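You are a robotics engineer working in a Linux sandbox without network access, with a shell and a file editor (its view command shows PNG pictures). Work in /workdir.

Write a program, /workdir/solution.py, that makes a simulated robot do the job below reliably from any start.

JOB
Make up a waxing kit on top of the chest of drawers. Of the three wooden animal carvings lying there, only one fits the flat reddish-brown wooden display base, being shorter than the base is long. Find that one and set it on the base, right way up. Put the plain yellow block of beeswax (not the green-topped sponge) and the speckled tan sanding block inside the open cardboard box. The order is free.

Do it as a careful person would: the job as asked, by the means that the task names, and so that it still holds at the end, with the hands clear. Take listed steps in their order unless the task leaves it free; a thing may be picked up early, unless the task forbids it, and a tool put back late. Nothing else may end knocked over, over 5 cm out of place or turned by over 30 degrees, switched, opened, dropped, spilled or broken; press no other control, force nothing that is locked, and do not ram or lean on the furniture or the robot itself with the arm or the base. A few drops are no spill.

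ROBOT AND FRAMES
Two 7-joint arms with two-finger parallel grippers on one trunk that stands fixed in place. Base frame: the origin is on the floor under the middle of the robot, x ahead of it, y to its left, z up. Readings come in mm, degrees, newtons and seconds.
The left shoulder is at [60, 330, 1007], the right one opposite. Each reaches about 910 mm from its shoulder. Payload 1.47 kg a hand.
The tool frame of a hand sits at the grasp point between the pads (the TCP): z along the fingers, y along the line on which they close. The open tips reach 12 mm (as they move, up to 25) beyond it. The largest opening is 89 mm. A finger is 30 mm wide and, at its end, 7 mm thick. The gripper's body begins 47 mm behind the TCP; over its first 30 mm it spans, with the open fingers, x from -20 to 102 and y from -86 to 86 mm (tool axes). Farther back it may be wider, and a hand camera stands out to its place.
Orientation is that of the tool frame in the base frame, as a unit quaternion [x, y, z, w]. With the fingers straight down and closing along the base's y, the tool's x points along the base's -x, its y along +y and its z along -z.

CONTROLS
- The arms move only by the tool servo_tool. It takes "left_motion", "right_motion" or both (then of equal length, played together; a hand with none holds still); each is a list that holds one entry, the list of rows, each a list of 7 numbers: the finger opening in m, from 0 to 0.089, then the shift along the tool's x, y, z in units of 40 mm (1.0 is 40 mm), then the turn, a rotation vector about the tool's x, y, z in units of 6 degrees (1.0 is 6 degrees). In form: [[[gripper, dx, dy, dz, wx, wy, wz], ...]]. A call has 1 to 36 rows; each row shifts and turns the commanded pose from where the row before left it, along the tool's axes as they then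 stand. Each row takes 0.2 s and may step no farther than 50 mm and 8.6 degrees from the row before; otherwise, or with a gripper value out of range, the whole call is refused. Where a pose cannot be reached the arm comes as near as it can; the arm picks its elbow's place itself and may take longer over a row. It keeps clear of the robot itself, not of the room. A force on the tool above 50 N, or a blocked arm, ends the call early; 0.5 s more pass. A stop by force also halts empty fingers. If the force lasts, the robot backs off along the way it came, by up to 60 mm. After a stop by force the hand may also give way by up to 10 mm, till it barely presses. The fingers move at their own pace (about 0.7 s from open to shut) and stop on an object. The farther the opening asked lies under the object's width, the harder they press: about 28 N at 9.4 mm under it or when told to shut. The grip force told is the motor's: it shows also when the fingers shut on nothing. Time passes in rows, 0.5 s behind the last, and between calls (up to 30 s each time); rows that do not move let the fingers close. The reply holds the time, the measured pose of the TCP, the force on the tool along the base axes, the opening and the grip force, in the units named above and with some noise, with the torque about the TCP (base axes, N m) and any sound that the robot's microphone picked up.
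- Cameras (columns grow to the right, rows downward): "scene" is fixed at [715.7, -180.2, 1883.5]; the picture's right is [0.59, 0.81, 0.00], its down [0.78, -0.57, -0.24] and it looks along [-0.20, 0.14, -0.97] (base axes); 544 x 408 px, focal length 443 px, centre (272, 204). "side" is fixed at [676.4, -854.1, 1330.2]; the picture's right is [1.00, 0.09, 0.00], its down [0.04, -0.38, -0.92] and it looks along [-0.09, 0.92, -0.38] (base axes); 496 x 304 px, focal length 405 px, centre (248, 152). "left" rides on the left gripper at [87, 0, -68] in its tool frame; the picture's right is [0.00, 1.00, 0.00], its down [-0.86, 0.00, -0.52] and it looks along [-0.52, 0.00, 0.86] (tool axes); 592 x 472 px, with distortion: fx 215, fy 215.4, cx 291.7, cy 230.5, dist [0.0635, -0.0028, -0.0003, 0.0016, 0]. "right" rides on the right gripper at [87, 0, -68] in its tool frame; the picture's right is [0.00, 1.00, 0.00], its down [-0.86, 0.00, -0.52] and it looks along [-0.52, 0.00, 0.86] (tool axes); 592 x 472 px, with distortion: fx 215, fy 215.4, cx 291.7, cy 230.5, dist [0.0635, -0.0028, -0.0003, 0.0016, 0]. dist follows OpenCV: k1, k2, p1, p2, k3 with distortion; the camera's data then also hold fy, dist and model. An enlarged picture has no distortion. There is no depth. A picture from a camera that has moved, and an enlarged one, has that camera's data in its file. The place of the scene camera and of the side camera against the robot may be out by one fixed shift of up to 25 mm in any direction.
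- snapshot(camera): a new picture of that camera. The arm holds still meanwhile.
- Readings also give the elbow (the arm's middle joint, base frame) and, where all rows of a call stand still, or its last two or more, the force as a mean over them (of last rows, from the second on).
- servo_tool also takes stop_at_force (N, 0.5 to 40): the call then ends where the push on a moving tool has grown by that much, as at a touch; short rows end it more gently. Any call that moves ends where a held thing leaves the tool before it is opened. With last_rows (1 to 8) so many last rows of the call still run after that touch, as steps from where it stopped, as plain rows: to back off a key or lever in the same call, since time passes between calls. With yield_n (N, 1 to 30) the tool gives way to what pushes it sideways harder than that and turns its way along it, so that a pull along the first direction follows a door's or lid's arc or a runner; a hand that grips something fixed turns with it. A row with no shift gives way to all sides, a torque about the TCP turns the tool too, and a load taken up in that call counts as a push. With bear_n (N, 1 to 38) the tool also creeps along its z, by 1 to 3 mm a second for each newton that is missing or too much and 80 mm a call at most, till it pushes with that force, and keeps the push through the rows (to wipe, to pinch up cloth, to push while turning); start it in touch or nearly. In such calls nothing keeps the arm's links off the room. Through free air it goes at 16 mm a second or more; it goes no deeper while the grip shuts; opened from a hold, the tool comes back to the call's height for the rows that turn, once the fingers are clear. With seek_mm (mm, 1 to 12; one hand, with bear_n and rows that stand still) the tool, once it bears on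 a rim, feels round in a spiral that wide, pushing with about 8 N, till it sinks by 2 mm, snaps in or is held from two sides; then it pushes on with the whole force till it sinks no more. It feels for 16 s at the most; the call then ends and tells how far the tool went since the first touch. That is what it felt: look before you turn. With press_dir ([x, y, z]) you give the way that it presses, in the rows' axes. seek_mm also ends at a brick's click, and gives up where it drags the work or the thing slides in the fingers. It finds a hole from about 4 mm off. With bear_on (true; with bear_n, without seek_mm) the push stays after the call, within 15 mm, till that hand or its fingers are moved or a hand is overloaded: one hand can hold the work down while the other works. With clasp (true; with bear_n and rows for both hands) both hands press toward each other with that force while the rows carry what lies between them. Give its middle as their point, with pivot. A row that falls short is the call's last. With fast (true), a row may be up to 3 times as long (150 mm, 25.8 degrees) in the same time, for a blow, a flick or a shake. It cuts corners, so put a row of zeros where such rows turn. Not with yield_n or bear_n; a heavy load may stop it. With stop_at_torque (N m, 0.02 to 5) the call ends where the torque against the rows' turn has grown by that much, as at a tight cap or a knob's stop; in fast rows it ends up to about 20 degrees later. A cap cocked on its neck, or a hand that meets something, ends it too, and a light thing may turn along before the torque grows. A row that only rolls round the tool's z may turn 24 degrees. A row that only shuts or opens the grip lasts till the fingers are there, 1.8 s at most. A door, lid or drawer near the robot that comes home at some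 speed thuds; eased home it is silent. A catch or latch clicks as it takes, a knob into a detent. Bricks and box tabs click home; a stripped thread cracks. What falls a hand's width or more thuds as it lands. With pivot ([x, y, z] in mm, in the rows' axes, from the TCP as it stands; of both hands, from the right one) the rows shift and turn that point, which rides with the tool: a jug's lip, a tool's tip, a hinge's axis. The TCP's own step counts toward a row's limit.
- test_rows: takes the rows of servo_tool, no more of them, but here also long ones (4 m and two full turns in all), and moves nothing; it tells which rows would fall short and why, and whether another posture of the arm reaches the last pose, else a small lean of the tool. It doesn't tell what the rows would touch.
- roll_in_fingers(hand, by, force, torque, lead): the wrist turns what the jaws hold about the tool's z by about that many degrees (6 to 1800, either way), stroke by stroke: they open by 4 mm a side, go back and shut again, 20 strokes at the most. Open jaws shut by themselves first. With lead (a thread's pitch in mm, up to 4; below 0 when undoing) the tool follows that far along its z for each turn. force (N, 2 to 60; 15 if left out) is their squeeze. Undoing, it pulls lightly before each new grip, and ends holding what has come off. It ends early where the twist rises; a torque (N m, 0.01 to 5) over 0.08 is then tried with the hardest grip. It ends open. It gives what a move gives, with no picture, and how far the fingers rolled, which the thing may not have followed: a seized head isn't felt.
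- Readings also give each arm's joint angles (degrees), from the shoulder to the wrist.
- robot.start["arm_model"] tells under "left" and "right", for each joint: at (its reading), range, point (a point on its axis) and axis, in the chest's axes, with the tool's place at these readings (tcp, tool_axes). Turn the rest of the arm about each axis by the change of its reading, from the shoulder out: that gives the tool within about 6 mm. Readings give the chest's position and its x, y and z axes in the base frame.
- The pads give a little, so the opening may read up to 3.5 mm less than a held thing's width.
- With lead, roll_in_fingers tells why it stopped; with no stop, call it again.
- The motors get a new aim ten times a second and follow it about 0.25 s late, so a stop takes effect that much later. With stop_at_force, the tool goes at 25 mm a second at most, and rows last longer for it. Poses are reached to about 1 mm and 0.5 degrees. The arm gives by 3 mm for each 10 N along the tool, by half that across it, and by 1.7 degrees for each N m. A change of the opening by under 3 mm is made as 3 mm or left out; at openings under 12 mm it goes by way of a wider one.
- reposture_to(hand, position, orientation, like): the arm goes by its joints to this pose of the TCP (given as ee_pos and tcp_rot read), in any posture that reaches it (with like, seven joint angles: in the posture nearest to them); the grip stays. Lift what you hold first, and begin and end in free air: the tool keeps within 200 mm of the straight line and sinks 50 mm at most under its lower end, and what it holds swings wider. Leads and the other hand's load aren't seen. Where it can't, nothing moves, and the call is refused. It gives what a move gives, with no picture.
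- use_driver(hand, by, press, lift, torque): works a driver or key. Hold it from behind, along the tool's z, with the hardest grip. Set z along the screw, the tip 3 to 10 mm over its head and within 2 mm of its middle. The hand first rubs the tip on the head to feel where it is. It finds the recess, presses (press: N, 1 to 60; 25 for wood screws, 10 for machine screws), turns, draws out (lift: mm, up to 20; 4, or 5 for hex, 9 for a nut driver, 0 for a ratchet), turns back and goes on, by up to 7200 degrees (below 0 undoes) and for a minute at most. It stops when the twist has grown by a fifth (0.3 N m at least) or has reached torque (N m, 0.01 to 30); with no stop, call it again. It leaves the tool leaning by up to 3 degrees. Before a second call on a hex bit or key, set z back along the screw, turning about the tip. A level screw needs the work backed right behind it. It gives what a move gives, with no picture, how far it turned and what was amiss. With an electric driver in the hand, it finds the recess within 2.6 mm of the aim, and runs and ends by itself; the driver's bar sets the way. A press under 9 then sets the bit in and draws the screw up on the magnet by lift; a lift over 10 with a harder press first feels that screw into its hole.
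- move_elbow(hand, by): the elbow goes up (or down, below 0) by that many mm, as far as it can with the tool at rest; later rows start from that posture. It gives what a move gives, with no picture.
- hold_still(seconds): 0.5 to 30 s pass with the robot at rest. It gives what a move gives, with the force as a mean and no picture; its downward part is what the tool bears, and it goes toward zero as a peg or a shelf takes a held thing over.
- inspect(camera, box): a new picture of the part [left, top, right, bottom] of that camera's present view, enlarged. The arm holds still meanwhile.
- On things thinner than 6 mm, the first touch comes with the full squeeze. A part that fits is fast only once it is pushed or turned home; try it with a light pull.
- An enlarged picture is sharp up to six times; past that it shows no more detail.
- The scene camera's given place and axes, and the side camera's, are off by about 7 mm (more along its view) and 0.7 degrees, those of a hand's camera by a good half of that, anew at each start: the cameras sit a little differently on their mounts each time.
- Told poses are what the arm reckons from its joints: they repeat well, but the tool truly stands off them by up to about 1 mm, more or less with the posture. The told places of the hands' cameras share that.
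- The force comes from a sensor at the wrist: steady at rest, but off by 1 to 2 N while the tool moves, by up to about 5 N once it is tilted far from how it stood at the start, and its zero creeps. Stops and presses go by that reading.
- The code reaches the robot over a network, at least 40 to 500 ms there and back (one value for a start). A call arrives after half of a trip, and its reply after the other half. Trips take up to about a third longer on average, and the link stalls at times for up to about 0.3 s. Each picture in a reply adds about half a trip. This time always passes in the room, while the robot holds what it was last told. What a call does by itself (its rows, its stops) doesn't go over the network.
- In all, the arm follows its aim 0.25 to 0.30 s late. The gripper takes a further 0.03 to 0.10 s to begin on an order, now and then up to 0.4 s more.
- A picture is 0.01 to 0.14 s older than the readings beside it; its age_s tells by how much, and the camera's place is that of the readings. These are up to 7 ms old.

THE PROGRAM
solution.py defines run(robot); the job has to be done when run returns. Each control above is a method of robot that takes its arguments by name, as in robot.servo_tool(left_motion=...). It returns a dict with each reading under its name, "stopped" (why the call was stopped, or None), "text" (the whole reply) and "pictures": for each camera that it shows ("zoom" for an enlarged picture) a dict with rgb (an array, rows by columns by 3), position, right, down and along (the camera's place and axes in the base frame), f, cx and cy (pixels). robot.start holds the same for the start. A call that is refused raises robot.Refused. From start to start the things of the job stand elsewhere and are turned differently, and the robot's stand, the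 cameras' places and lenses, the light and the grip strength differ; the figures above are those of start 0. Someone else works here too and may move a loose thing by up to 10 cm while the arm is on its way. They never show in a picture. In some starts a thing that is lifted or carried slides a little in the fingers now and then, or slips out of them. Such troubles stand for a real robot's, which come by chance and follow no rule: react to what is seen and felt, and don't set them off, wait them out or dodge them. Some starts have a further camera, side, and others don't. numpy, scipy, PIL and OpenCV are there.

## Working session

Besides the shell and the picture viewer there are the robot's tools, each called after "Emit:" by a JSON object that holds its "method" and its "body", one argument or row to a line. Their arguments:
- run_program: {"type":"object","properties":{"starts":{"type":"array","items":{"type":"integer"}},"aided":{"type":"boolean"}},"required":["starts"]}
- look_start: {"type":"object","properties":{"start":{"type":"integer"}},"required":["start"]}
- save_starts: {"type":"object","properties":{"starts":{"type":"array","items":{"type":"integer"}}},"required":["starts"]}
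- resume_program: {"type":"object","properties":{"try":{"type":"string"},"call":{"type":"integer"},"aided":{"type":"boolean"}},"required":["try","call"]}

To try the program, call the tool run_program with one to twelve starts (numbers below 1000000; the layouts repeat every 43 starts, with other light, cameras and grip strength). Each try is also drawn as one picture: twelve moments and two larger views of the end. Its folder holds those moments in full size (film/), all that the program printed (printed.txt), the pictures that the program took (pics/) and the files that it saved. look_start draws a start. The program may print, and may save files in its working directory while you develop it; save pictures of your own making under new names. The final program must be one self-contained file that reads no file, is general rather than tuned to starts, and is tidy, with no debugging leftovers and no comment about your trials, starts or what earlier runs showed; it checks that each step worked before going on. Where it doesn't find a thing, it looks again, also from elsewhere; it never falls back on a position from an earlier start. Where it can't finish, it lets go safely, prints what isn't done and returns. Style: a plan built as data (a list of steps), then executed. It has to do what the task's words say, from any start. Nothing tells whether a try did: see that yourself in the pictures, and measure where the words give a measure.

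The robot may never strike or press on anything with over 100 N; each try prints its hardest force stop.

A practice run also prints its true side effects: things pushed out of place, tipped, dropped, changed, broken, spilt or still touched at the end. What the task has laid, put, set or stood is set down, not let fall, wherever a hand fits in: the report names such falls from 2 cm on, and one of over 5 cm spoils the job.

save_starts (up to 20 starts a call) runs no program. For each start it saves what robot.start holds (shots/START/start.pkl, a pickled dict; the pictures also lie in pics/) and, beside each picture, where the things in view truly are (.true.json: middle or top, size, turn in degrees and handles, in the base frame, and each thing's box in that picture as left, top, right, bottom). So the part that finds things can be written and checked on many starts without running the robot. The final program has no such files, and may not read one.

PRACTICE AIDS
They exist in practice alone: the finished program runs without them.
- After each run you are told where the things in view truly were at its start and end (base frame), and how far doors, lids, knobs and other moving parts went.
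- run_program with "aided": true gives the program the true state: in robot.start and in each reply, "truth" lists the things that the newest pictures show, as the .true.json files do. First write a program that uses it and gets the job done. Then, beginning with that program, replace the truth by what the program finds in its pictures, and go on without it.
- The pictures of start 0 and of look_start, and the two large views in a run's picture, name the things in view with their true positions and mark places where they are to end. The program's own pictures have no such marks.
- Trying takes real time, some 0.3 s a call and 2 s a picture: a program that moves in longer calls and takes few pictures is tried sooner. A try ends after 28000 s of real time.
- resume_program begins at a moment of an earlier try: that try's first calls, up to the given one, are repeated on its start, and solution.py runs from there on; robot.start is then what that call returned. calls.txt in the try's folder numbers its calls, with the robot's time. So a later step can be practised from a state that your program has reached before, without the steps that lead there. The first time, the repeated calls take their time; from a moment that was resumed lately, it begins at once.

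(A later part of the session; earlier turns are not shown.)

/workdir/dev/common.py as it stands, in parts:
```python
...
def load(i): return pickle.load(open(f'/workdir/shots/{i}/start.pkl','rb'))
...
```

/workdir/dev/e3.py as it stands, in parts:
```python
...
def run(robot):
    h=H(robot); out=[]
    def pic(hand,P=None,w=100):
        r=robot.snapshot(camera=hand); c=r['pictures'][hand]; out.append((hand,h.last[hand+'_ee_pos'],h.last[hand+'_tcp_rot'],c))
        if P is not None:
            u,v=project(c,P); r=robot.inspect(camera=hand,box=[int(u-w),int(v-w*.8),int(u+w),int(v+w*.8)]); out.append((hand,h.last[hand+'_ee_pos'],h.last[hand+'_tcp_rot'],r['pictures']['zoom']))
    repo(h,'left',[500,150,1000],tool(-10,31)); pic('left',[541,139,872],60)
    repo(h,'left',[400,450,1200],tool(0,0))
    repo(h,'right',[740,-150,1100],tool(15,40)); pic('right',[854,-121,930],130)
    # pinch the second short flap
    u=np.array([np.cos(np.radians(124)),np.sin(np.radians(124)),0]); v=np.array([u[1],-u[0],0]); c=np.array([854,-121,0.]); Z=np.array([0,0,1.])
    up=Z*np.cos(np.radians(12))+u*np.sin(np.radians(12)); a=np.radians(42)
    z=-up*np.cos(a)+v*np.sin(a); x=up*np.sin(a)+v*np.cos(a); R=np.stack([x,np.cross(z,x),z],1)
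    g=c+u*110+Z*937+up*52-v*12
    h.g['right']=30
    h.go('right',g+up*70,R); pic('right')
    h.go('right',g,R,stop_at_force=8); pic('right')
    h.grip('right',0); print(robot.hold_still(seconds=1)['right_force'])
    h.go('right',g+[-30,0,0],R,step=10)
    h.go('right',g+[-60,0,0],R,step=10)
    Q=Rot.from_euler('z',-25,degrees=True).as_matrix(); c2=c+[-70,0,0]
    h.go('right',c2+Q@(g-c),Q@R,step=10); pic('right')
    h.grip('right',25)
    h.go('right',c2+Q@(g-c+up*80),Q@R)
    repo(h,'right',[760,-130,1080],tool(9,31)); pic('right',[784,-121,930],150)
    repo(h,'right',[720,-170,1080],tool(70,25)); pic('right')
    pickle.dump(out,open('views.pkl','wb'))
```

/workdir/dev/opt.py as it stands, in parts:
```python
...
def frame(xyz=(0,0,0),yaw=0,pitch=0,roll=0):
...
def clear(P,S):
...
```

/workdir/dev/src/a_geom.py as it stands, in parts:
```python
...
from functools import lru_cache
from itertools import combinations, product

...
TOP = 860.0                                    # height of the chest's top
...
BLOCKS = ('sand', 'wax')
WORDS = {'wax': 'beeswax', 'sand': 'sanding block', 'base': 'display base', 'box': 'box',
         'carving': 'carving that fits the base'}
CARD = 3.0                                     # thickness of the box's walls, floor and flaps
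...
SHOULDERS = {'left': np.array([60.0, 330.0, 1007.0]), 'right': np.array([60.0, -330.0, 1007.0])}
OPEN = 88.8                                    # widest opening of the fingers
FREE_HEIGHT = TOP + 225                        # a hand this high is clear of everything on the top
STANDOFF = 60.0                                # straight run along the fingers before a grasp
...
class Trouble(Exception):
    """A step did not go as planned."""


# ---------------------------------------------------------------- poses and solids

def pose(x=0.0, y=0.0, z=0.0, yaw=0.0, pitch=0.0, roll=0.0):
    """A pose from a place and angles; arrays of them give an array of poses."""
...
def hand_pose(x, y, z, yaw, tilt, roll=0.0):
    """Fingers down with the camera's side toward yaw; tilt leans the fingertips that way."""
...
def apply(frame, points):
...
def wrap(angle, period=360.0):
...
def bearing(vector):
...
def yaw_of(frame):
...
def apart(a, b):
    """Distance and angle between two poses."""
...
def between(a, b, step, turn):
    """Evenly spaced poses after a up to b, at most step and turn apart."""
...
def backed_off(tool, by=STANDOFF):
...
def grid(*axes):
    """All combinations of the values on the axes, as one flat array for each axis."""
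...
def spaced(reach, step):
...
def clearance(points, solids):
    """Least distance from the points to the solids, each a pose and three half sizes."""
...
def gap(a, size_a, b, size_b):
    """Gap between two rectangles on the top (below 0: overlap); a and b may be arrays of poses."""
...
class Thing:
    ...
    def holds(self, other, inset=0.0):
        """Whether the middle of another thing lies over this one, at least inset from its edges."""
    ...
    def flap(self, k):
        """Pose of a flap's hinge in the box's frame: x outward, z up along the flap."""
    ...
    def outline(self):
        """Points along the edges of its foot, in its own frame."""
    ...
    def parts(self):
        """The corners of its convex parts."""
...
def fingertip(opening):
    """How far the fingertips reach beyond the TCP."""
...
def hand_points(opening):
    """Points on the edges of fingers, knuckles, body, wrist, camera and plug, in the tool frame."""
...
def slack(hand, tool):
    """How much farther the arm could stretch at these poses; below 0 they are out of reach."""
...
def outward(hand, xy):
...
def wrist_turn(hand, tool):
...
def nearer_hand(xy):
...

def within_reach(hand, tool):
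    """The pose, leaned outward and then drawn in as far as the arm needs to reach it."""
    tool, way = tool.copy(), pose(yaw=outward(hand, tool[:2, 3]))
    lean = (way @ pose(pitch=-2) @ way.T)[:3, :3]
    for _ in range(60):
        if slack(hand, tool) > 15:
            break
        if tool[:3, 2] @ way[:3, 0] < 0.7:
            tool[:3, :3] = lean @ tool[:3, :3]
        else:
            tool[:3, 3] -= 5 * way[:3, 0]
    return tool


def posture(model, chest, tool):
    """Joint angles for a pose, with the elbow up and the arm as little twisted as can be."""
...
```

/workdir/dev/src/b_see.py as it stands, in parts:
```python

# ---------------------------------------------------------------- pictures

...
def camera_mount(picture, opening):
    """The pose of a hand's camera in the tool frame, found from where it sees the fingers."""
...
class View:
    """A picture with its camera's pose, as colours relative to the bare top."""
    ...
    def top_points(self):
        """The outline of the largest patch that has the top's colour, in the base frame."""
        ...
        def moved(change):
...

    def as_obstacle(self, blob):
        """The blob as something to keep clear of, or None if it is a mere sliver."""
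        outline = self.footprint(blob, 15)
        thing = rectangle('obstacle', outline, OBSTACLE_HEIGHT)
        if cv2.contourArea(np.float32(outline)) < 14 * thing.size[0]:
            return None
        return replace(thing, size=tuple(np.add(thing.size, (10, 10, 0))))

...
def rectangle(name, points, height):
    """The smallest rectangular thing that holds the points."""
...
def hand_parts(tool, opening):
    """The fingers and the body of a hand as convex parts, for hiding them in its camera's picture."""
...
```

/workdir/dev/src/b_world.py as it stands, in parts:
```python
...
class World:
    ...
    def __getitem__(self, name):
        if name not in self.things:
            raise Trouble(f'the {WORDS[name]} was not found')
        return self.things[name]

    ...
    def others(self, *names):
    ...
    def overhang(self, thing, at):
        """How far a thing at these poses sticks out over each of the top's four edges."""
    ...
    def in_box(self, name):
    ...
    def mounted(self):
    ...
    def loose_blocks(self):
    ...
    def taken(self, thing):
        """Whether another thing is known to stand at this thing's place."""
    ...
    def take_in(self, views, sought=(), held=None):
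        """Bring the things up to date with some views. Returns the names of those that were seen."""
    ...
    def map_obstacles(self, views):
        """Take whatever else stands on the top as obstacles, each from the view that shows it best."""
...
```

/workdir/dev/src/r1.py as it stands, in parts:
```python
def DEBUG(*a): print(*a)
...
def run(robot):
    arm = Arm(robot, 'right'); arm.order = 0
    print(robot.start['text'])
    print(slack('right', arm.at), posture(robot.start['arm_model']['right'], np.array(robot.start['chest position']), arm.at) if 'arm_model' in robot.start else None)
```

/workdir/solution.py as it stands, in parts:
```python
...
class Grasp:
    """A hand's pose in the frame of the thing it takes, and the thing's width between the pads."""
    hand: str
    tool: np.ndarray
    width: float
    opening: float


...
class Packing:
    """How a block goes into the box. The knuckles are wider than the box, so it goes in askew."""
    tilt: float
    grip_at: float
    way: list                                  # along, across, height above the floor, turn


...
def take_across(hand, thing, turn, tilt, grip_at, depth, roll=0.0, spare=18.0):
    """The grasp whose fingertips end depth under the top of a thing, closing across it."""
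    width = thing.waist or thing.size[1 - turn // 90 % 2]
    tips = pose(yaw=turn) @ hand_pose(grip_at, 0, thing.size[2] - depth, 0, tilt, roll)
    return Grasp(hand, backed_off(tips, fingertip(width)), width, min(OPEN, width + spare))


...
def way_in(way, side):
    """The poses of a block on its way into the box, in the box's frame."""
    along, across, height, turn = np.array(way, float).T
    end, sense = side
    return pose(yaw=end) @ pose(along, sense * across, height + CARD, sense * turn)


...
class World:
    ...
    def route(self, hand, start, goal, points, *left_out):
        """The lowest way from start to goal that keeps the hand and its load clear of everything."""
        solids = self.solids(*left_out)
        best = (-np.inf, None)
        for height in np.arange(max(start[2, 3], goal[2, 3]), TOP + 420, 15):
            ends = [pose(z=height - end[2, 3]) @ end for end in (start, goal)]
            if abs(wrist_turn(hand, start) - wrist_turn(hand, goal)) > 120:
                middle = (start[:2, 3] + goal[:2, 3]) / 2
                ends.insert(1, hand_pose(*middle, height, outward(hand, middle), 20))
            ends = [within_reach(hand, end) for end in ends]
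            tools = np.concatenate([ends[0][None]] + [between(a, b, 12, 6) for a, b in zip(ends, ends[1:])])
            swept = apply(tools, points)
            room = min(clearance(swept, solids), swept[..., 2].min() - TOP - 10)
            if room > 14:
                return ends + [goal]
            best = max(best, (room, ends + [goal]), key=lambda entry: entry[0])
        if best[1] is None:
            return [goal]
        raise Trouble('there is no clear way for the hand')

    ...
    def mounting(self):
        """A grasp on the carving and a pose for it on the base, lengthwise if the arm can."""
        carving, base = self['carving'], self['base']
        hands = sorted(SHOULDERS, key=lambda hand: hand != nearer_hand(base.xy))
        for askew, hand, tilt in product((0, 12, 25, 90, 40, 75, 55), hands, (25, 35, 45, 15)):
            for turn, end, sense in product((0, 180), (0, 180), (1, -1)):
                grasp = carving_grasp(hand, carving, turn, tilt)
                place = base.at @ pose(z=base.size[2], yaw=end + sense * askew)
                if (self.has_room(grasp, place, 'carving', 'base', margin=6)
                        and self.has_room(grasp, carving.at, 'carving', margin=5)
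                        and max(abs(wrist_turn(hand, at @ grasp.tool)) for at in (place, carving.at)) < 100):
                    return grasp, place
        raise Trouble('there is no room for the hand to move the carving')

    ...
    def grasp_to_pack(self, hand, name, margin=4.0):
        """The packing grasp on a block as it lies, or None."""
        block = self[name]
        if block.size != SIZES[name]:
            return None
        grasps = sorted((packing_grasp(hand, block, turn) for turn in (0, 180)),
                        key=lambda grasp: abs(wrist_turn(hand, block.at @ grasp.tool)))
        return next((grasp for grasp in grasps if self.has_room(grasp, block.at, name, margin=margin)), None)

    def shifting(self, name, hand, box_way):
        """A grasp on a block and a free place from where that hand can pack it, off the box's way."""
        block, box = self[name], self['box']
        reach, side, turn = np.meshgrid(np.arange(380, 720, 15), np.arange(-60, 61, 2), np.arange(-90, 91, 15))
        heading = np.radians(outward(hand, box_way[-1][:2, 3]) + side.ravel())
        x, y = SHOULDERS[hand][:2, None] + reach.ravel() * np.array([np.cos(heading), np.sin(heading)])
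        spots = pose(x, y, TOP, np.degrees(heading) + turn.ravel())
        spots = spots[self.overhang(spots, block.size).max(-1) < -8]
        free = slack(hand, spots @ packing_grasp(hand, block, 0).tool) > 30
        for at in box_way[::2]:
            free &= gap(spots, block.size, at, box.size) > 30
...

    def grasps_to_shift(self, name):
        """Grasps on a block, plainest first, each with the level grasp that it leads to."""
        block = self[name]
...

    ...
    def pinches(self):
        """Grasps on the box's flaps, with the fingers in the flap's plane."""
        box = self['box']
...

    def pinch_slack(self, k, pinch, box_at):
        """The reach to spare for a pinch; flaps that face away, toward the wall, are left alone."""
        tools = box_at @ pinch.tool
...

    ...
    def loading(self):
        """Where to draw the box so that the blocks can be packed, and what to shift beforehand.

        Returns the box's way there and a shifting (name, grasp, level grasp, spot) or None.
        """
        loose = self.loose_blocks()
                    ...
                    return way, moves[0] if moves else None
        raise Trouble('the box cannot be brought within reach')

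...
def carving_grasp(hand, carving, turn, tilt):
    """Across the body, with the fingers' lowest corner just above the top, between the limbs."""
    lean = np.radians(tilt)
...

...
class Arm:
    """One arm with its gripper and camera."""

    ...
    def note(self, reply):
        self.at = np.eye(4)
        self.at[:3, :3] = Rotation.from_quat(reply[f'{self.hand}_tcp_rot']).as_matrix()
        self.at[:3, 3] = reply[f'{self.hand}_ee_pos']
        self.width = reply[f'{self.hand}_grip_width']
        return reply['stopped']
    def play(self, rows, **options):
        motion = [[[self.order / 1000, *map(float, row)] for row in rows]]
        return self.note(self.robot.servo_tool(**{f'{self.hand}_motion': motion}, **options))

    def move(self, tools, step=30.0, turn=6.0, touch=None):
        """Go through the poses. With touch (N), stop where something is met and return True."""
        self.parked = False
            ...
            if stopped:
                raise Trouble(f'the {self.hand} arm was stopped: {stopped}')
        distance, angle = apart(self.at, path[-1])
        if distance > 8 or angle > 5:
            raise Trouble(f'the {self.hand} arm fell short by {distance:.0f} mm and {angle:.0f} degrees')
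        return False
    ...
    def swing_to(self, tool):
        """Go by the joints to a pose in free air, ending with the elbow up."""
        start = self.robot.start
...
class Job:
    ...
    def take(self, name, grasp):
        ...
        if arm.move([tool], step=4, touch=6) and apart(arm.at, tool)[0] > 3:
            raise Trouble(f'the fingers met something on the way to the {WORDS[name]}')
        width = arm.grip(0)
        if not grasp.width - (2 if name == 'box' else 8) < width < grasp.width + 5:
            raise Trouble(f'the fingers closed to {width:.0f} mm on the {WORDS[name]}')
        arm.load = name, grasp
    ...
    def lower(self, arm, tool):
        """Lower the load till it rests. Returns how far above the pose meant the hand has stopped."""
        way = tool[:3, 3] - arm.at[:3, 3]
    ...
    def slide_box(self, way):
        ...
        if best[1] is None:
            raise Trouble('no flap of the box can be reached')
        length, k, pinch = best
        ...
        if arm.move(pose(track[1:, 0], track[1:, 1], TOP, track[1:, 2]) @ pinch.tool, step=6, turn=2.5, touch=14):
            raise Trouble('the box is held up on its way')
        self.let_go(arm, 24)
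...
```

```bash
cd /workdir/dev; cat > src/c_plan.py <<'E'


# ---------------------------------------------------------------- planning

@dataclass
class Grasp:
    """A hand's pose in the frame of the thing it takes, and the thing's width between the pads."""
    hand: str
    tool: np.ndarray
    width: float
    opening: float


@dataclass
class Packing:
    """How a block goes into the box. The knuckles are wider than the box, so it goes in askew."""
    tilt: float
    grip_at: float
    way: list                                  # along, across, height above the floor, turn


PACKING = {'sand': Packing(15, 20, [(-25, 0, 95, 25), (-25, 0, 55, 25), (-40, 0, 48, 40), (-40, 0, 0, 40)]),
           'wax': Packing(20, 14, [(46, 0, 95, 47), (46, 0, 55, 47), (57, 4, 45, 47), (57, 4, 0, 47)])}
SIDES = list(product((0, 180), (1, -1)))       # the box may be filled from either end, askew either way
HAND_ROOM = (pose(x=25), (170, 190))           # what the hand takes up round a block, clear of the box
BOX_ROOM = (250, 165)                          # the box with its flaps


def take_across(hand, thing, turn, tilt, grip_at, depth, roll=0.0, spare=18.0):
    """The grasp whose fingertips end depth under the top of a thing, closing across it."""
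    width = thing.waist or thing.size[1 - turn // 90 % 2]
    tips = pose(yaw=turn) @ hand_pose(grip_at, 0, thing.size[2] - depth, 0, tilt, roll)
    return Grasp(hand, backed_off(tips, fingertip(width)), width, min(OPEN, width + spare))


def carving_grasp(hand, carving, turn, tilt):
    """Across the body, with the fingers' lowest corner just above the top, between the limbs."""
    lean = np.radians(tilt)
    grip_at = (carving.grip_at if turn == 0 else -carving.grip_at) + 15 * np.cos(lean) - 5
    return take_across(hand, carving, turn, tilt, grip_at, carving.size[2] - 3 - 15 * np.sin(lean), spare=16)


def packing_grasp(hand, block, turn=0):
    how = PACKING[block.name]
    return take_across(hand, block, turn, how.tilt, min(how.grip_at, block.size[0] / 5), 13)


def way_in(way, end, sense):
    """The poses of a block on its way into the box, in the box's frame."""
    along, across, height, turn = np.array(way, float).T
    return pose(yaw=end) @ pose(along, sense * across, height + CARD, sense * turn)


class Planner(World):
    """The moves that are possible among the things."""

    def without(self, *names):
        return Planner(self.top, {name: thing for name, thing in self.things.items() if name not in names})

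    def solids(self):
        return [solid for thing in self.others('labels') for solid in thing.solids()]

    def has_room(self, grasp, at, margin=4.0):
        """Whether the open hand can come down, and then straight on, to this grasp at that pose."""
        tools = backed_off(at @ grasp.tool, np.array([0, 0.5, 1]) * STANDOFF)
        if slack(grasp.hand, tools).min() < 2 * margin or apply(tools[0], hand_points(grasp.width))[:, 2].min() < TOP + 1.5:
            return False
        tools = np.concatenate([tools, pose(z=np.array([30, 60])) @ tools[-1]])
        return clearance(apply(tools, hand_points(grasp.opening)), self.solids()) > margin

    def route(self, hand, start, goal, points):
        """The lowest way from start to goal that keeps these points of hand and load clear."""
        solids, lowest = self.solids(), max(start[2, 3], goal[2, 3])
        for height in np.arange(lowest, max(lowest + 1, FREE_HEIGHT + 90), 15):
            ends = [pose(z=height - end[2, 3]) @ end for end in (start, goal)]
            if abs(wrist_turn(hand, start) - wrist_turn(hand, goal)) > 120:
                middle = (start[:2, 3] + goal[:2, 3]) / 2
                ends.insert(1, hand_pose(*middle, height, outward(hand, middle), 20))
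            ends = [within_reach(hand, end) for end in ends]
            tools = np.concatenate([ends[0][None]] + [between(a, b, 12, 6) for a, b in zip(ends, ends[1:])])
            swept = apply(tools, points)
            if min(clearance(swept, solids), swept[..., 2].min() - TOP - 10) > 14:
                return ends + [goal]
        raise Trouble('there is no clear way for the hand')

    # -- the carving

    def mounting(self):
        """A grasp on the carving and a pose for it on the base, lengthwise if the arm can."""
        carving, base = self['carving'], self['base']
        round_base = self.without('carving', 'base')
        round_carving = round_base if base.holds(carving) else self.without('carving')
        hands = sorted(SHOULDERS, key=lambda hand: hand != nearer_hand(base.xy))
        for askew, hand, tilt in product((0, 12, 25, 90, 40, 75, 55), hands, (25, 35, 45, 15)):
            for turn, end, sense in product((0, 180), (0, 180), (1, -1)):
                grasp = carving_grasp(hand, carving, turn, tilt)
                place = base.at @ pose(z=base.size[2], yaw=end + sense * askew)
                if (max(abs(wrist_turn(hand, at @ grasp.tool)) for at in (place, carving.at)) < 100
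                        and round_base.has_room(grasp, place, margin=6) and round_carving.has_room(grasp, carving.at)):
                    return grasp, place
        raise Trouble('there is no room for the hand to move the carving')

    # -- the blocks

    def fillings(self):
        """The ways to fill the box: for each loose block, its poses on the way in."""
        loose = self.loose_blocks()
        plain = [{name: way_in(PACKING[name].way, *side) for name in loose} for side in SIDES]
        inside = [self[name] for name in BLOCKS if self.in_box(name)]
        if not inside or not loose:
            return plain
        name, lies = loose[0], np.linalg.inv(self['box'].at) @ inside[0].at
        for room in (4, 0):
            for aside in (0, 3, 6, 9):
                way = np.subtract(PACKING[name].way, np.outer((0, 0, 1, 1), (0, aside * (name == 'wax'), 0, 0)))
                ways = [way_in(way, *side) for side in SIDES]
                beside = [{name: way} for way in ways if gap(way[-1], self[name].size, lies, inside[0].size) > room]
                if beside:
                    return beside
        along, height = np.clip(lies[0, 3], -35, 35), inside[0].size[2]
        return [{name: way_in([(0.7 * x, 0, 95, 30), (0.7 * x, 0, 60, 30), (x, 0, 52, 40), (x, 0, height, 40)], end, sense)}
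                for end, sense in SIDES for x in [along * np.cos(np.radians(end))]]

    def packing_slack(self, hand, box_at, filling):
        """How much reach is to spare all along the ways in, with the box at these poses."""
        tools = [tool for name, way in filling.items() for tool in way @ packing_grasp(hand, self[name]).tool]
        return np.min([slack(hand, box_at @ tool) for tool in tools], axis=0)

    def grasp_to_pack(self, hand, name, margin=4.0):
        """The packing grasp on a block as it lies, or None."""
        block, around = self[name], self.without(name)
        grasps = sorted((packing_grasp(hand, block, turn) for turn in (0, 180)),
                        key=lambda grasp: abs(wrist_turn(hand, block.at @ grasp.tool)))
        return next((grasp for grasp in grasps if around.has_room(grasp, block.at, margin)), None)

    def packing(self, name):
        """The grasp and the way in with which a block can be packed as things stand, or None."""
        for hand in sorted(SHOULDERS, key=lambda hand: hand != nearer_hand(self['box'].xy)):
            filling = max(self.fillings(), key=lambda filling: self.packing_slack(hand, self['box'].at, filling))
            grasp = self.grasp_to_pack(hand, name)
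            if grasp and self.packing_slack(hand, self['box'].at, filling) > 6:
                return grasp, filling[name]
        return None

    def shifting(self, name, hand, box_way):
        """A grasp on a block and a free place from where that hand can pack it, off the box's way."""
        block, box = self[name], self['box']
        reach, side, turn = grid(np.arange(380, 760, 12), spaced(60, 1.5), spaced(90, 15))
        heading = np.radians(outward(hand, box_way[-1][:2, 3]) + side)
        x, y = SHOULDERS[hand][:2, None] + reach * np.array([np.cos(heading), np.sin(heading)])
        spots = pose(x, y, TOP, np.degrees(heading) + turn)
        spots = spots[self.overhang(block, spots).max(-1) < -8]
        free = slack(hand, spots @ packing_grasp(hand, block).tool) > 30
        for at in box_way[::2]:
            free &= gap(spots, block.size, at, box.size) > 30
        for at in (box.at, box_way[-1]):
            free &= gap(spots @ HAND_ROOM[0], HAND_ROOM[1], at, BOX_ROOM) > 5
        for other in self.others(name, 'box'):
            free &= gap(spots, np.add(block.size, (0, 50 * (other.name != 'labels'), 0)), other.at, other.size) > 12
            if other.name in BLOCKS:
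                free &= gap(spots, block.size, other.at, np.add(other.size, (0, 50, 0))) > 12
        spots = spots[free]
        cost = np.linalg.norm(spots[:, :2, 3] - block.xy, axis=1) + 2 * np.abs(wrist_turn(hand, spots))
        spots = spots[np.argsort(cost + 3 * np.maximum(0, 30 + self.overhang(block, spots).max(-1)))]
        around = self.without(name)
        for grasp, level in self.grasps_to_shift(name) if len(spots) else ():
            for spot in spots[slack(grasp.hand, spots @ level.tool) > 15][:12]:
                if around.has_room(level, spot):
                    return grasp, level, spot
        return None

    def grasps_to_shift(self, name):
        """Grasps on a block, plainest first, each with the level grasp that it leads to."""
        block, around = self[name], self.without(name)
        hands = sorted(SHOULDERS, key=lambda hand: hand != nearer_hand(block.xy))
        for roll, spare, turn, tilt, back, hand in product((0, 7, -7, 14, -14), (18, 9), (0, 180, 90, 270),
                                                           (15, 0, 30, 42), (0, 15), hands):
            depth = min(20, block.size[2] - 4 - 15 * np.sin(np.radians(tilt)) - 38 * abs(np.sin(np.radians(roll))))
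            grasp = take_across(hand, block, turn, tilt, -back, depth, roll, spare)
            if grasp.width < OPEN - 6 and around.has_room(grasp, block.at):
                level = take_across(hand, block, turn, tilt, -back, depth, 0, 10)
                for end in (0, 180):
                    yield grasp, replace(level, tool=pose(yaw=end) @ level.tool)

    # -- the box

    def pinches(self):
        """Grasps on the box's flaps, with the fingers in the flap's plane."""
        return [(k, Grasp(hand, self['box'].flap(k) @ hand_pose(0, -sense * back, 53, 90 * sense, tilt), CARD, 32.0))
                for k, sense, tilt, hand in product(range(4), (1, -1), (25, 44), SHOULDERS)
                for back in ((0, 55) if k % 2 else (12,))]

    @staticmethod
    def pinch_slack(k, pinch, box_at):
        """The reach to spare for a pinch; flaps that face away, toward the wall, are left alone."""
        tools = box_at @ pinch.tool
        facing = wrap(yaw_of(box_at) + 90 * k - outward(pinch.hand, tools[..., :2, 3]))
        room = np.minimum(slack(pinch.hand, tools), slack(pinch.hand, backed_off(tools)))
        return np.where((np.abs(facing) > 50) & (np.abs(wrist_turn(pinch.hand, tools)) < 115), room, -np.inf)

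    def pinch_for(self, way):
        """The pinch that takes the box farthest along a way, and that part of the way."""
        choices = []
        for k, pinch in self.pinches():
            room = np.minimum.accumulate(self.pinch_slack(k, pinch, way))
            length = int((room > 8).sum())
            if length > 1:
                choices.append((length + min(room[length - 1], 60) / 100, pinch))
        if not choices:
            raise Trouble('no flap of the box can be reached')
        length, pinch = max(choices, key=lambda choice: choice[0])
        return pinch, way[:int(length)]

    def box_ways(self, start_at):
        """The shortest ways on which the box can slide from a pose, on a grid of poses.

        Returns the poses, the cost of getting to each and a function that gives the way there.
        """
        box, step, axes = self['box'], 12.0, (spaced(30, 1), spaced(30, 1), spaced(6, 1))
        x, y, turn = grid(*axes)
        poses = pose(start_at[0, 3] + step * x, start_at[1, 3] + step * y, TOP, yaw_of(start_at) + 9 * turn)
        start = len(poses) // 2
        usable = (self.overhang(box, poses) <= np.maximum(self.overhang(box, start_at) + 2, -12)).all(-1)
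        tight = np.zeros(len(poses))
        for other in self.others('box', *filter(self.in_box, BLOCKS)):
            room = gap(poses, box.size, other.at, other.size)
            usable &= room >= min(room[start] - 1, 12)
            tight = np.maximum(tight, 1 - room / 35)
        usable[usable] = np.max([self.pinch_slack(k, pinch, poses[usable]) for k, pinch in self.pinches()], 0) > 14
        usable[start] = True
        index = np.where(usable, np.arange(len(poses)), -1).reshape([len(axis) for axis in axes])
        index, links = np.pad(index, 1, constant_values=-1), []
        for move in product((-1, 0, 1), repeat=3):
            there = np.roll(index, move, (0, 1, 2))
            both = (index >= 0) & (there >= 0)
            length = step * np.linalg.norm(np.multiply(move, (1, 1, 1.5)))
            links.append((index[both], there[both], length * (1 + 2 * tight[there[both]])))
        source, target, length = (np.concatenate(part) for part in zip(*links))
        graph = sparse.csr_matrix((length, (source, target)), shape=(len(poses),) * 2)
        cost, previous = dijkstra(graph, indices=start, return_predecessors=True)

        def way_to(node):
            nodes = [node]
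            while nodes[-1] != start:
                nodes.append(previous[nodes[-1]])
            return poses[nodes[::-1]]

        return poses, cost + 60 * tight, way_to

    def loading(self):
        """Where to draw the box so that the blocks can be packed, and what to shift beforehand.

        Returns the box's way there and a shifting (name, grasp, level grasp, spot) or None.
        """
        loose, plans = self.loose_blocks(), []
        for shifted in (names for count in range(len(loose) + 1) for names in combinations(loose, count)):
            poses, cost, way_to = self.without(*shifted).box_ways(self['box'].at)
            for hand in SHOULDERS:
                grasps = {name: self.without('box', *shifted).grasp_to_pack(hand, name, margin=6)
                          for name in loose if name not in shifted}
                if None in grasps.values():
                    continue
                nodes = np.flatnonzero(np.isfinite(cost))
                nodes = nodes[np.max([self.packing_slack(hand, poses[nodes], filling) for filling in self.fillings()], 0) > 20]
                for name, grasp in grasps.items():
                    turned = self[name].at @ pose(yaw=yaw_of(grasp.tool)) @ HAND_ROOM[0]
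                    nodes = nodes[gap(poses[nodes], BOX_ROOM, turned, HAND_ROOM[1]) > 0]
                nodes = nodes[np.argsort(cost[nodes])]
                plans += [(cost[node] + 200 * len(shifted), hand, shifted, way_to(node))
                          for node in nodes[[k for k in (0, 10, 40, 150, 500) if k < len(nodes)]]]
        for _, hand, shifted, way in sorted(plans, key=lambda plan: plan[0]):
            for order in permutations(shifted):
                trial, moves = self.without(), []
                for name in order:
                    move = trial.shifting(name, hand, way)
                    if not move:
                        break
                    moves.append((name, *move))
                    trial.things[name] = replace(self[name], at=move[2])
                else:
                    return way, moves[0] if moves else None
        raise Trouble('the box cannot be brought within reach')

    def way_home(self, home):
        """The way on which the box slides back."""
        box = self['box']
        poses, cost, way_to = self.box_ways(home)
        miss = np.linalg.norm(poses[:, :2, 3] - box.xy, axis=1) + 2 * np.abs(wrap(yaw_of(poses) - yaw_of(box.at)))
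        way = way_to(int(np.argmin(np.where(np.isfinite(cost), miss, np.inf))))[::-1]
        return np.concatenate([box.at[None], way[1:] if len(way) > 1 else way])
E
sed -i 's/from itertools import combinations, product/from itertools import combinations, permutations, product/' src/a_geom.py
cat > src/d_exec.py <<'E'


# ---------------------------------------------------------------- moving an arm

@dataclass
class Load:
    """What a hand holds, how, and the pose of the hand at which it was taken."""
    name: str
    grasp: Grasp
    taken_at: np.ndarray


class Arm:
    """One arm with its gripper and camera."""

    def __init__(self, robot, hand):
        self.robot, self.hand = robot, hand
        self.order = OPEN                      # the opening asked of the fingers
        self.load = None
        self.parked = False
        self.note(robot.start)
        self.mount = camera_mount(robot.start['pictures'][hand], self.width)

    def note(self, reply):
        """Keep the readings of a reply. Returns why its call was stopped, if it was."""
        self.at = np.eye(4)
        self.at[:3, :3] = Rotation.from_quat(reply[f'{self.hand}_tcp_rot']).as_matrix()
        self.at[:3, 3] = reply[f'{self.hand}_ee_pos']
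        self.width = reply[f'{self.hand}_grip_width']
        return reply['stopped']

    def play(self, rows, **options):
        motion = [[[self.order / 1000, *map(float, row)] for row in rows]]
        return self.note(self.robot.servo_tool(**{f'{self.hand}_motion': motion}, **options))

    def check_load(self, stopped=None):
        if self.load and (self.width < self.load.grasp.width / 2 or 'left the tool' in (stopped or '')):
            raise Slip(f'the {WORDS[self.load.name]} slipped out of the fingers')

    def move(self, tools, step=30.0, turn=6.0, touch=None):
        """Go through the poses. With touch (N), stop where something is met and return True."""
        if slack(self.hand, np.array(tools)).min() < -8:
            raise Trouble(f'a pose is out of reach for the {self.hand} arm')
        self.parked = False
        path = [self.at]
        for tool in tools:
            path += list(between(path[-1], tool, step, turn))
        steps = np.linalg.inv(path[:-1]) @ path[1:]
        rows = np.c_[steps[:, :3, 3] / 40, Rotation.from_matrix(steps[:, :3, :3]).as_rotvec(degrees=True) / 6]
        for first in range(0, len(rows), 36):
            stopped = self.play(rows[first:first + 36], **({'stop_at_force': touch} if touch else {}))
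            DEBUG('move', self.hand, np.round(self.at[:3, 3]), np.round(apart(self.at, path[min(first + 36, len(rows))]), 1), round(self.width, 1), stopped)
            self.check_load(stopped)
            if stopped and touch:
                return True
            if stopped:
                raise Trouble(f'the {self.hand} arm was stopped: {stopped}')
        distance, angle = apart(self.at, path[-1])
        if distance > 8 or angle > 5:
            raise Trouble(f'the {self.hand} arm fell short by {distance:.0f} mm and {angle:.0f} degrees')
        return False

    def grip(self, opening):
        self.order = float(min(opening, OPEN))
        self.play(np.zeros((1, 6)))
        DEBUG('grip', opening, self.width)
        return self.width

    def swing_to(self, tool):
        """Go by the joints to a pose in free air, ending with the elbow up."""
        if self.at[2, 3] < FREE_HEIGHT - 10:
            self.move([within_reach(self.hand, pose(z=FREE_HEIGHT - self.at[2, 3]) @ self.at)])
        if self.width < OPEN - 3:
            self.grip(OPEN)
        start = self.robot.start
        joints = posture(start['arm_model'][self.hand], np.array(start['chest position']), tool)
        self.parked = False
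        try:
            stopped = self.note(self.robot.reposture_to(
                hand=self.hand, position=tool[:3, 3].tolist(), like=joints.tolist(),
                orientation=Rotation.from_matrix(tool[:3, :3]).as_quat().tolist()))
        except self.robot.Refused:
            DEBUG('refused')
            stopped = self.move([tool])
        DEBUG('swing', self.hand, np.round(self.at[:3, 3]), np.round(apart(self.at, tool), 1), stopped)
        if stopped:
            raise Trouble(f'the {self.hand} arm was stopped: {stopped}')

    def back_off(self):
        self.move([within_reach(self.hand, backed_off(self.at), spare=0)], step=12)

    def park(self):
        if not self.parked:
            self.swing_to(hand_pose(330, 300 * np.sign(SHOULDERS[self.hand][1]), 1230, 0, 10))
            self.parked = True

    def view(self, load_parts=()):
        """A picture from the hand at rest, with the hand and its load masked out."""
        self.check_load(self.note(self.robot.hold_still(seconds=0.5)))
        picture = self.robot.snapshot(camera=self.hand)['pictures'][self.hand]
        return View(picture, self.at @ self.mount, [*hand_parts(self.at, self.width), *load_parts])


# ---------------------------------------------------------------- the job

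class Job:
    """The steps of the job. Each can be begun again after a mishap."""

    def __init__(self, robot):
        self.robot = robot
        self.arms = {hand: Arm(robot, hand) for hand in SHOULDERS}
        self.world = Planner()
        self.home = None                       # where the box stood before it was drawn near

    def use(self, hand):
        for other in self.arms.values():
            if other.hand != hand:
                other.park()
        return self.arms[hand]

    # -- looking

    def hover(self, xy, heading=None, height=FREE_HEIGHT, tilt=31.0, hand=None):
        """Bring a hand's camera above a place."""
        arm = self.use(hand or nearer_hand(xy))
        heading = outward(arm.hand, xy) if heading is None else heading
        arm.swing_to(within_reach(arm.hand, pose(*xy, yaw=heading) @ hand_pose(-45, 0, height, 0, tilt)))
        return arm

    def observe(self, arm, *names):
        """Take a picture from where the hand is. Returns whether it shows the first thing named."""
        held = arm.load and replace(self.world[arm.load.name], at=arm.at @ np.linalg.inv(arm.load.grasp.tool))
        view = arm.view(held.parts() if held else ())
        seen = self.world.take_in([view], names, held and held.name)
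        DEBUG('observe', names, seen)
        return names[0] in seen

    def missing(self):
        return [name for name in WORDS if name not in self.world.things]

    def survey(self):
        """Look over the whole top, from more and more places while anything is missing."""
        world, views, visited, points = self.world, [], [], np.zeros((0, 2))
        if world.top is None:
            rough = View(self.robot.snapshot(camera='scene')['pictures']['scene']).top_points()
            if len(rough) < 3:
                raise Trouble('the chest of drawers was not found')
            middle = rectangle('top', rough, 0).xy
            views.append(self.hover(middle * 0.82, bearing(middle), TOP + 340, 28).view())
        for places in ((0.25, -0.25), (0.38, 0.0, -0.38), (0.42, 0.14, -0.14, -0.42)):
            for along in places:
                points = np.concatenate([points, *(view.top_points() for view in views[len(visited):])])
                visited = list(views)
                top = rectangle('top', points, 0) if len(points) > 2 else world.top
                depth = top.at[:2, 1] * np.sign(top.at[:2, 1] @ top.xy)
                xy = top.xy + along * top.size[0] * depth[::-1] * (-1, 1) - (0.25 if len(places) == 2 else 0.1) * top.size[1] * depth
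                views.append(self.hover(xy, bearing(depth), TOP + 340, 28).view())
            if world.top is None:
                world.top = rectangle('top', np.concatenate([view.top_points() for view in views]), 0)
            world.things = {name: thing for name, thing in world.things.items() if thing.name != 'obstacle'}
            world.take_in(views, self.missing())
            world.map_obstacles(views)
            DEBUG('survey', len(views))
            if 'box' in world.things and set(self.missing()) & set(BLOCKS):
                self.observe(self.hover(world['box'].xy), 'box', *self.missing())
            if not self.missing():
                return

    def find(self, name, *also, hand=None):
        """Look at a thing from straight above; if it is not there, from aside and then all over."""
        world = self.world
        for aside, height in ((0, 0), (0, 0), (90, 50), (-90, 50), (0, 0), (0, 0)):
            if name not in world.things:
                self.survey()
            xy = world['box' if world.in_box(name) else name].xy
            shift = pose(yaw=bearing(xy))[:2, 1] * aside
            arm = self.hover(xy + shift, height=FREE_HEIGHT + height, hand=hand)
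            if self.observe(arm, name, *also, *['box'] * int(world.in_box(name))):
                if world.in_box(name) or np.linalg.norm(world[name].xy - xy - shift) < 50:
                    return
            elif aside < 0:
                del world.things[name]
        raise Trouble(f'the {WORDS[name]} was not found')

    # -- handling

    def travel(self, arm, goal):
        points, world = hand_points(arm.order), self.world
        if arm.load:
            foot = apply(np.linalg.inv(arm.load.grasp.tool), world[arm.load.name].outline())
            points, world = np.r_[hand_points(arm.load.grasp.width), foot], world.without(arm.load.name)
        arm.move(world.route(arm.hand, arm.at, goal, points))

    def approach(self, arm, name, tool):
        """Bring the hand to a pose in a thing's frame, and make sure that nothing has been moved."""
        before = dict(self.world.things)
        self.travel(arm, within_reach(arm.hand, before[name].at @ tool))
        if not self.observe(arm, name):
            raise Trouble(f'the {WORDS[name]} is not to be seen where it was')
        for other in {name, *self.world.loose_blocks()} & set(before):
            if moved(before[other], self.world[other]):
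                raise Trouble(f'the {WORDS[other]} is not where it was')

    def take(self, name, grasp):
        arm = self.use(grasp.hand)
        if arm.parked:
            self.hover(self.world[name].xy, hand=arm.hand)
        arm.order = grasp.opening
        self.approach(arm, name, backed_off(grasp.tool))
        tool = self.world[name].at @ grasp.tool
        arm.move([backed_off(tool, 45)])
        if arm.move([tool], step=4, touch=6) and apart(arm.at, tool)[0] > 3:
            raise Trouble(f'the fingers met something on the way to the {WORDS[name]}')
        width = arm.grip(0)
        if not grasp.width - min(8, grasp.width / 2) < width < grasp.width + 5:
            raise Trouble(f'the fingers closed to {width:.0f} mm on the {WORDS[name]}')
        arm.load = Load(name, grasp, tool)
        return arm

    def lower(self, arm, tool):
        """Lower the load till it rests. Returns how far above the pose meant the hand has stopped."""
        way = tool[:3, 3] - arm.at[:3, 3]
        way /= np.linalg.norm(way)
        if not arm.move([pose(*(-10 * way)) @ tool], step=5, touch=6):
            arm.move([pose(*(3 * way)) @ tool], step=1.5, touch=5)
        if arm.at[2, 3] - tool[2, 3] > 4:
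            arm.move([pose(*(2 * way)) @ tool], step=1.5, touch=7)
        DEBUG('lowered', np.round(arm.at[:3, 3] - tool[:3, 3], 1))
        return arm.at[2, 3] - tool[2, 3]

    def let_go(self, arm, spare):
        """Open the fingers, and take the load to be under them."""
        load, arm.load = arm.load, None
        lies = arm.at @ np.linalg.inv(load.grasp.tool)
        self.world.note(replace(self.world[load.name], at=pose(*lies[:2, 3], TOP, yaw_of(lies)), doubt=6.0))
        arm.grip(max(load.grasp.width, arm.width) + spare)

    def set_down(self, arm, tool, early=15.0):
        self.travel(arm, backed_off(tool))
        if self.lower(arm, tool) > early:
            raise Trouble(f'something is in the way under the {WORDS[arm.load.name]}')
        self.let_go(arm, 12)
        arm.back_off()

    def slide_box(self, way):
        """Slide the box along a way, as far as one pinch on a flap can take it."""
        pinch, way = self.world.pinch_for(way)
        arm = self.take('box', pinch)
        if self.home is None:
            self.home = self.world['box'].at
        track = np.c_[way[:, :2, 3], np.unwrap(yaw_of(way), period=360)]
        track[1:-1] = (track[:-2] + track[1:-1] + track[2:]) / 3
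        if arm.move(pose(track[1:, 0], track[1:, 1], TOP, track[1:, 2]) @ pinch.tool, step=6, turn=2.5, touch=14):
            raise Trouble('the box is held up on its way')
        self.let_go(arm, 24)
        arm.back_off()
        self.find('box', hand=arm.hand)

    def shift(self, name, grasp, level, spot):
        """Lay a block down elsewhere on the top."""
        arm = self.take(name, grasp)
        arm.back_off()
        arm.load = Load(name, level, spot @ level.tool)
        self.set_down(arm, spot @ level.tool)
        self.find(name, hand=arm.hand)

    def recover(self, trouble):
        """Put back or let go what a hand holds, and bring the hands clear."""
        for arm in self.arms.values():
            if arm.load and arm.load.name != 'box' and not isinstance(trouble, Slip):
                if apart(arm.at, arm.load.taken_at)[0] > 8:
                    arm.back_off()
                    self.set_down(arm, arm.load.taken_at, early=np.inf)
                    continue
            if arm.load:
                self.let_go(arm, 16)
            elif arm.order == 0:
                arm.grip(arm.opened)
            if arm.at[2, 3] < FREE_HEIGHT - 40:
                arm.back_off()

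    # -- steps

    def mount_carving(self):
        world = self.world
        self.find('base')
        self.find('carving')
        if world.mounted():
            return
        grasp, place = world.mounting()
        on_base = np.linalg.inv(world['base'].at) @ place @ grasp.tool
        arm = self.take('carving', grasp)
        arm.back_off()
        self.approach(arm, 'base', backed_off(on_base))
        self.set_down(arm, world['base'].at @ on_base)
        self.find('carving', 'base', hand=arm.hand)

    def make_ready(self, name):
        """Shift blocks and draw the box near, till a hand can put this block into it."""
        world = self.world
        self.find('box')
        for block in {*world.loose_blocks(), name} - {name} if self.home is None else ():
            self.find(block)
        self.find(name)
        for _ in range(8):
            if world.in_box(name) or world.packing(name):
                return
            way, shifting = world.loading()
            DEBUG('loading', np.round(way[-1][:2, 3]), round(yaw_of(way[-1])), len(way), shifting and (shifting[0], np.round(shifting[3][:2, 3])))
            if shifting:
                self.shift(*shifting)
            else:
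                self.slide_box(way)
        raise Trouble('the box cannot be brought within reach')

    def pack(self, name):
        world = self.world
        self.make_ready(name)
        if world.in_box(name):
            return
        grasp, way = world.packing(name)
        arm = self.take(name, grasp)
        arm.back_off()
        arm.load.grasp = packing_grasp(arm.hand, world[name])
        way = way @ arm.load.grasp.tool
        self.approach(arm, 'box', pose(z=70) @ way[0])
        above, entering, turned, down = world['box'].at @ way
        arm.move([within_reach(arm.hand, pose(z=70) @ above)], step=12, turn=4)
        try:
            if arm.move([above, entering, turned], step=5, turn=3, touch=7) or self.lower(arm, down) > 32:
                raise Trouble(f'the {WORDS[name]} met something on its way into the box')
            self.let_go(arm, 7)
        except Slip:
            self.let_go(arm, 7)
            raise
        finally:
            arm.move([tool for tool in (turned, entering, above) if tool[2, 3] > arm.at[2, 3] - 2] or [arm.at], step=10, turn=4)
        self.find(name, hand=arm.hand)

    def return_box(self):
        self.find('box')
        if not self.box_is_home():
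            self.slide_box(self.world.way_home(self.home))

    def box_is_home(self):
        return self.home is None or max(np.divide(apart(self.home, self.world['box'].at), (14, 7))) < 1
E
python - <<'E'
s=open('/workdir/dev/src/a_geom.py').read()
s=s.replace('''    """A step did not go as planned."""
''','''    """A step did not go as planned."""


class Slip(Trouble):
    """The load has left the fingers."""
''')
s=s.replace("def within_reach(hand, tool):","def within_reach(hand, tool, spare=15.0):").replace("if slack(hand, tool) > 15:","if slack(hand, tool) > spare:")
open('/workdir/dev/src/a_geom.py','w').write(s)
E
```

```text
(no output)
```

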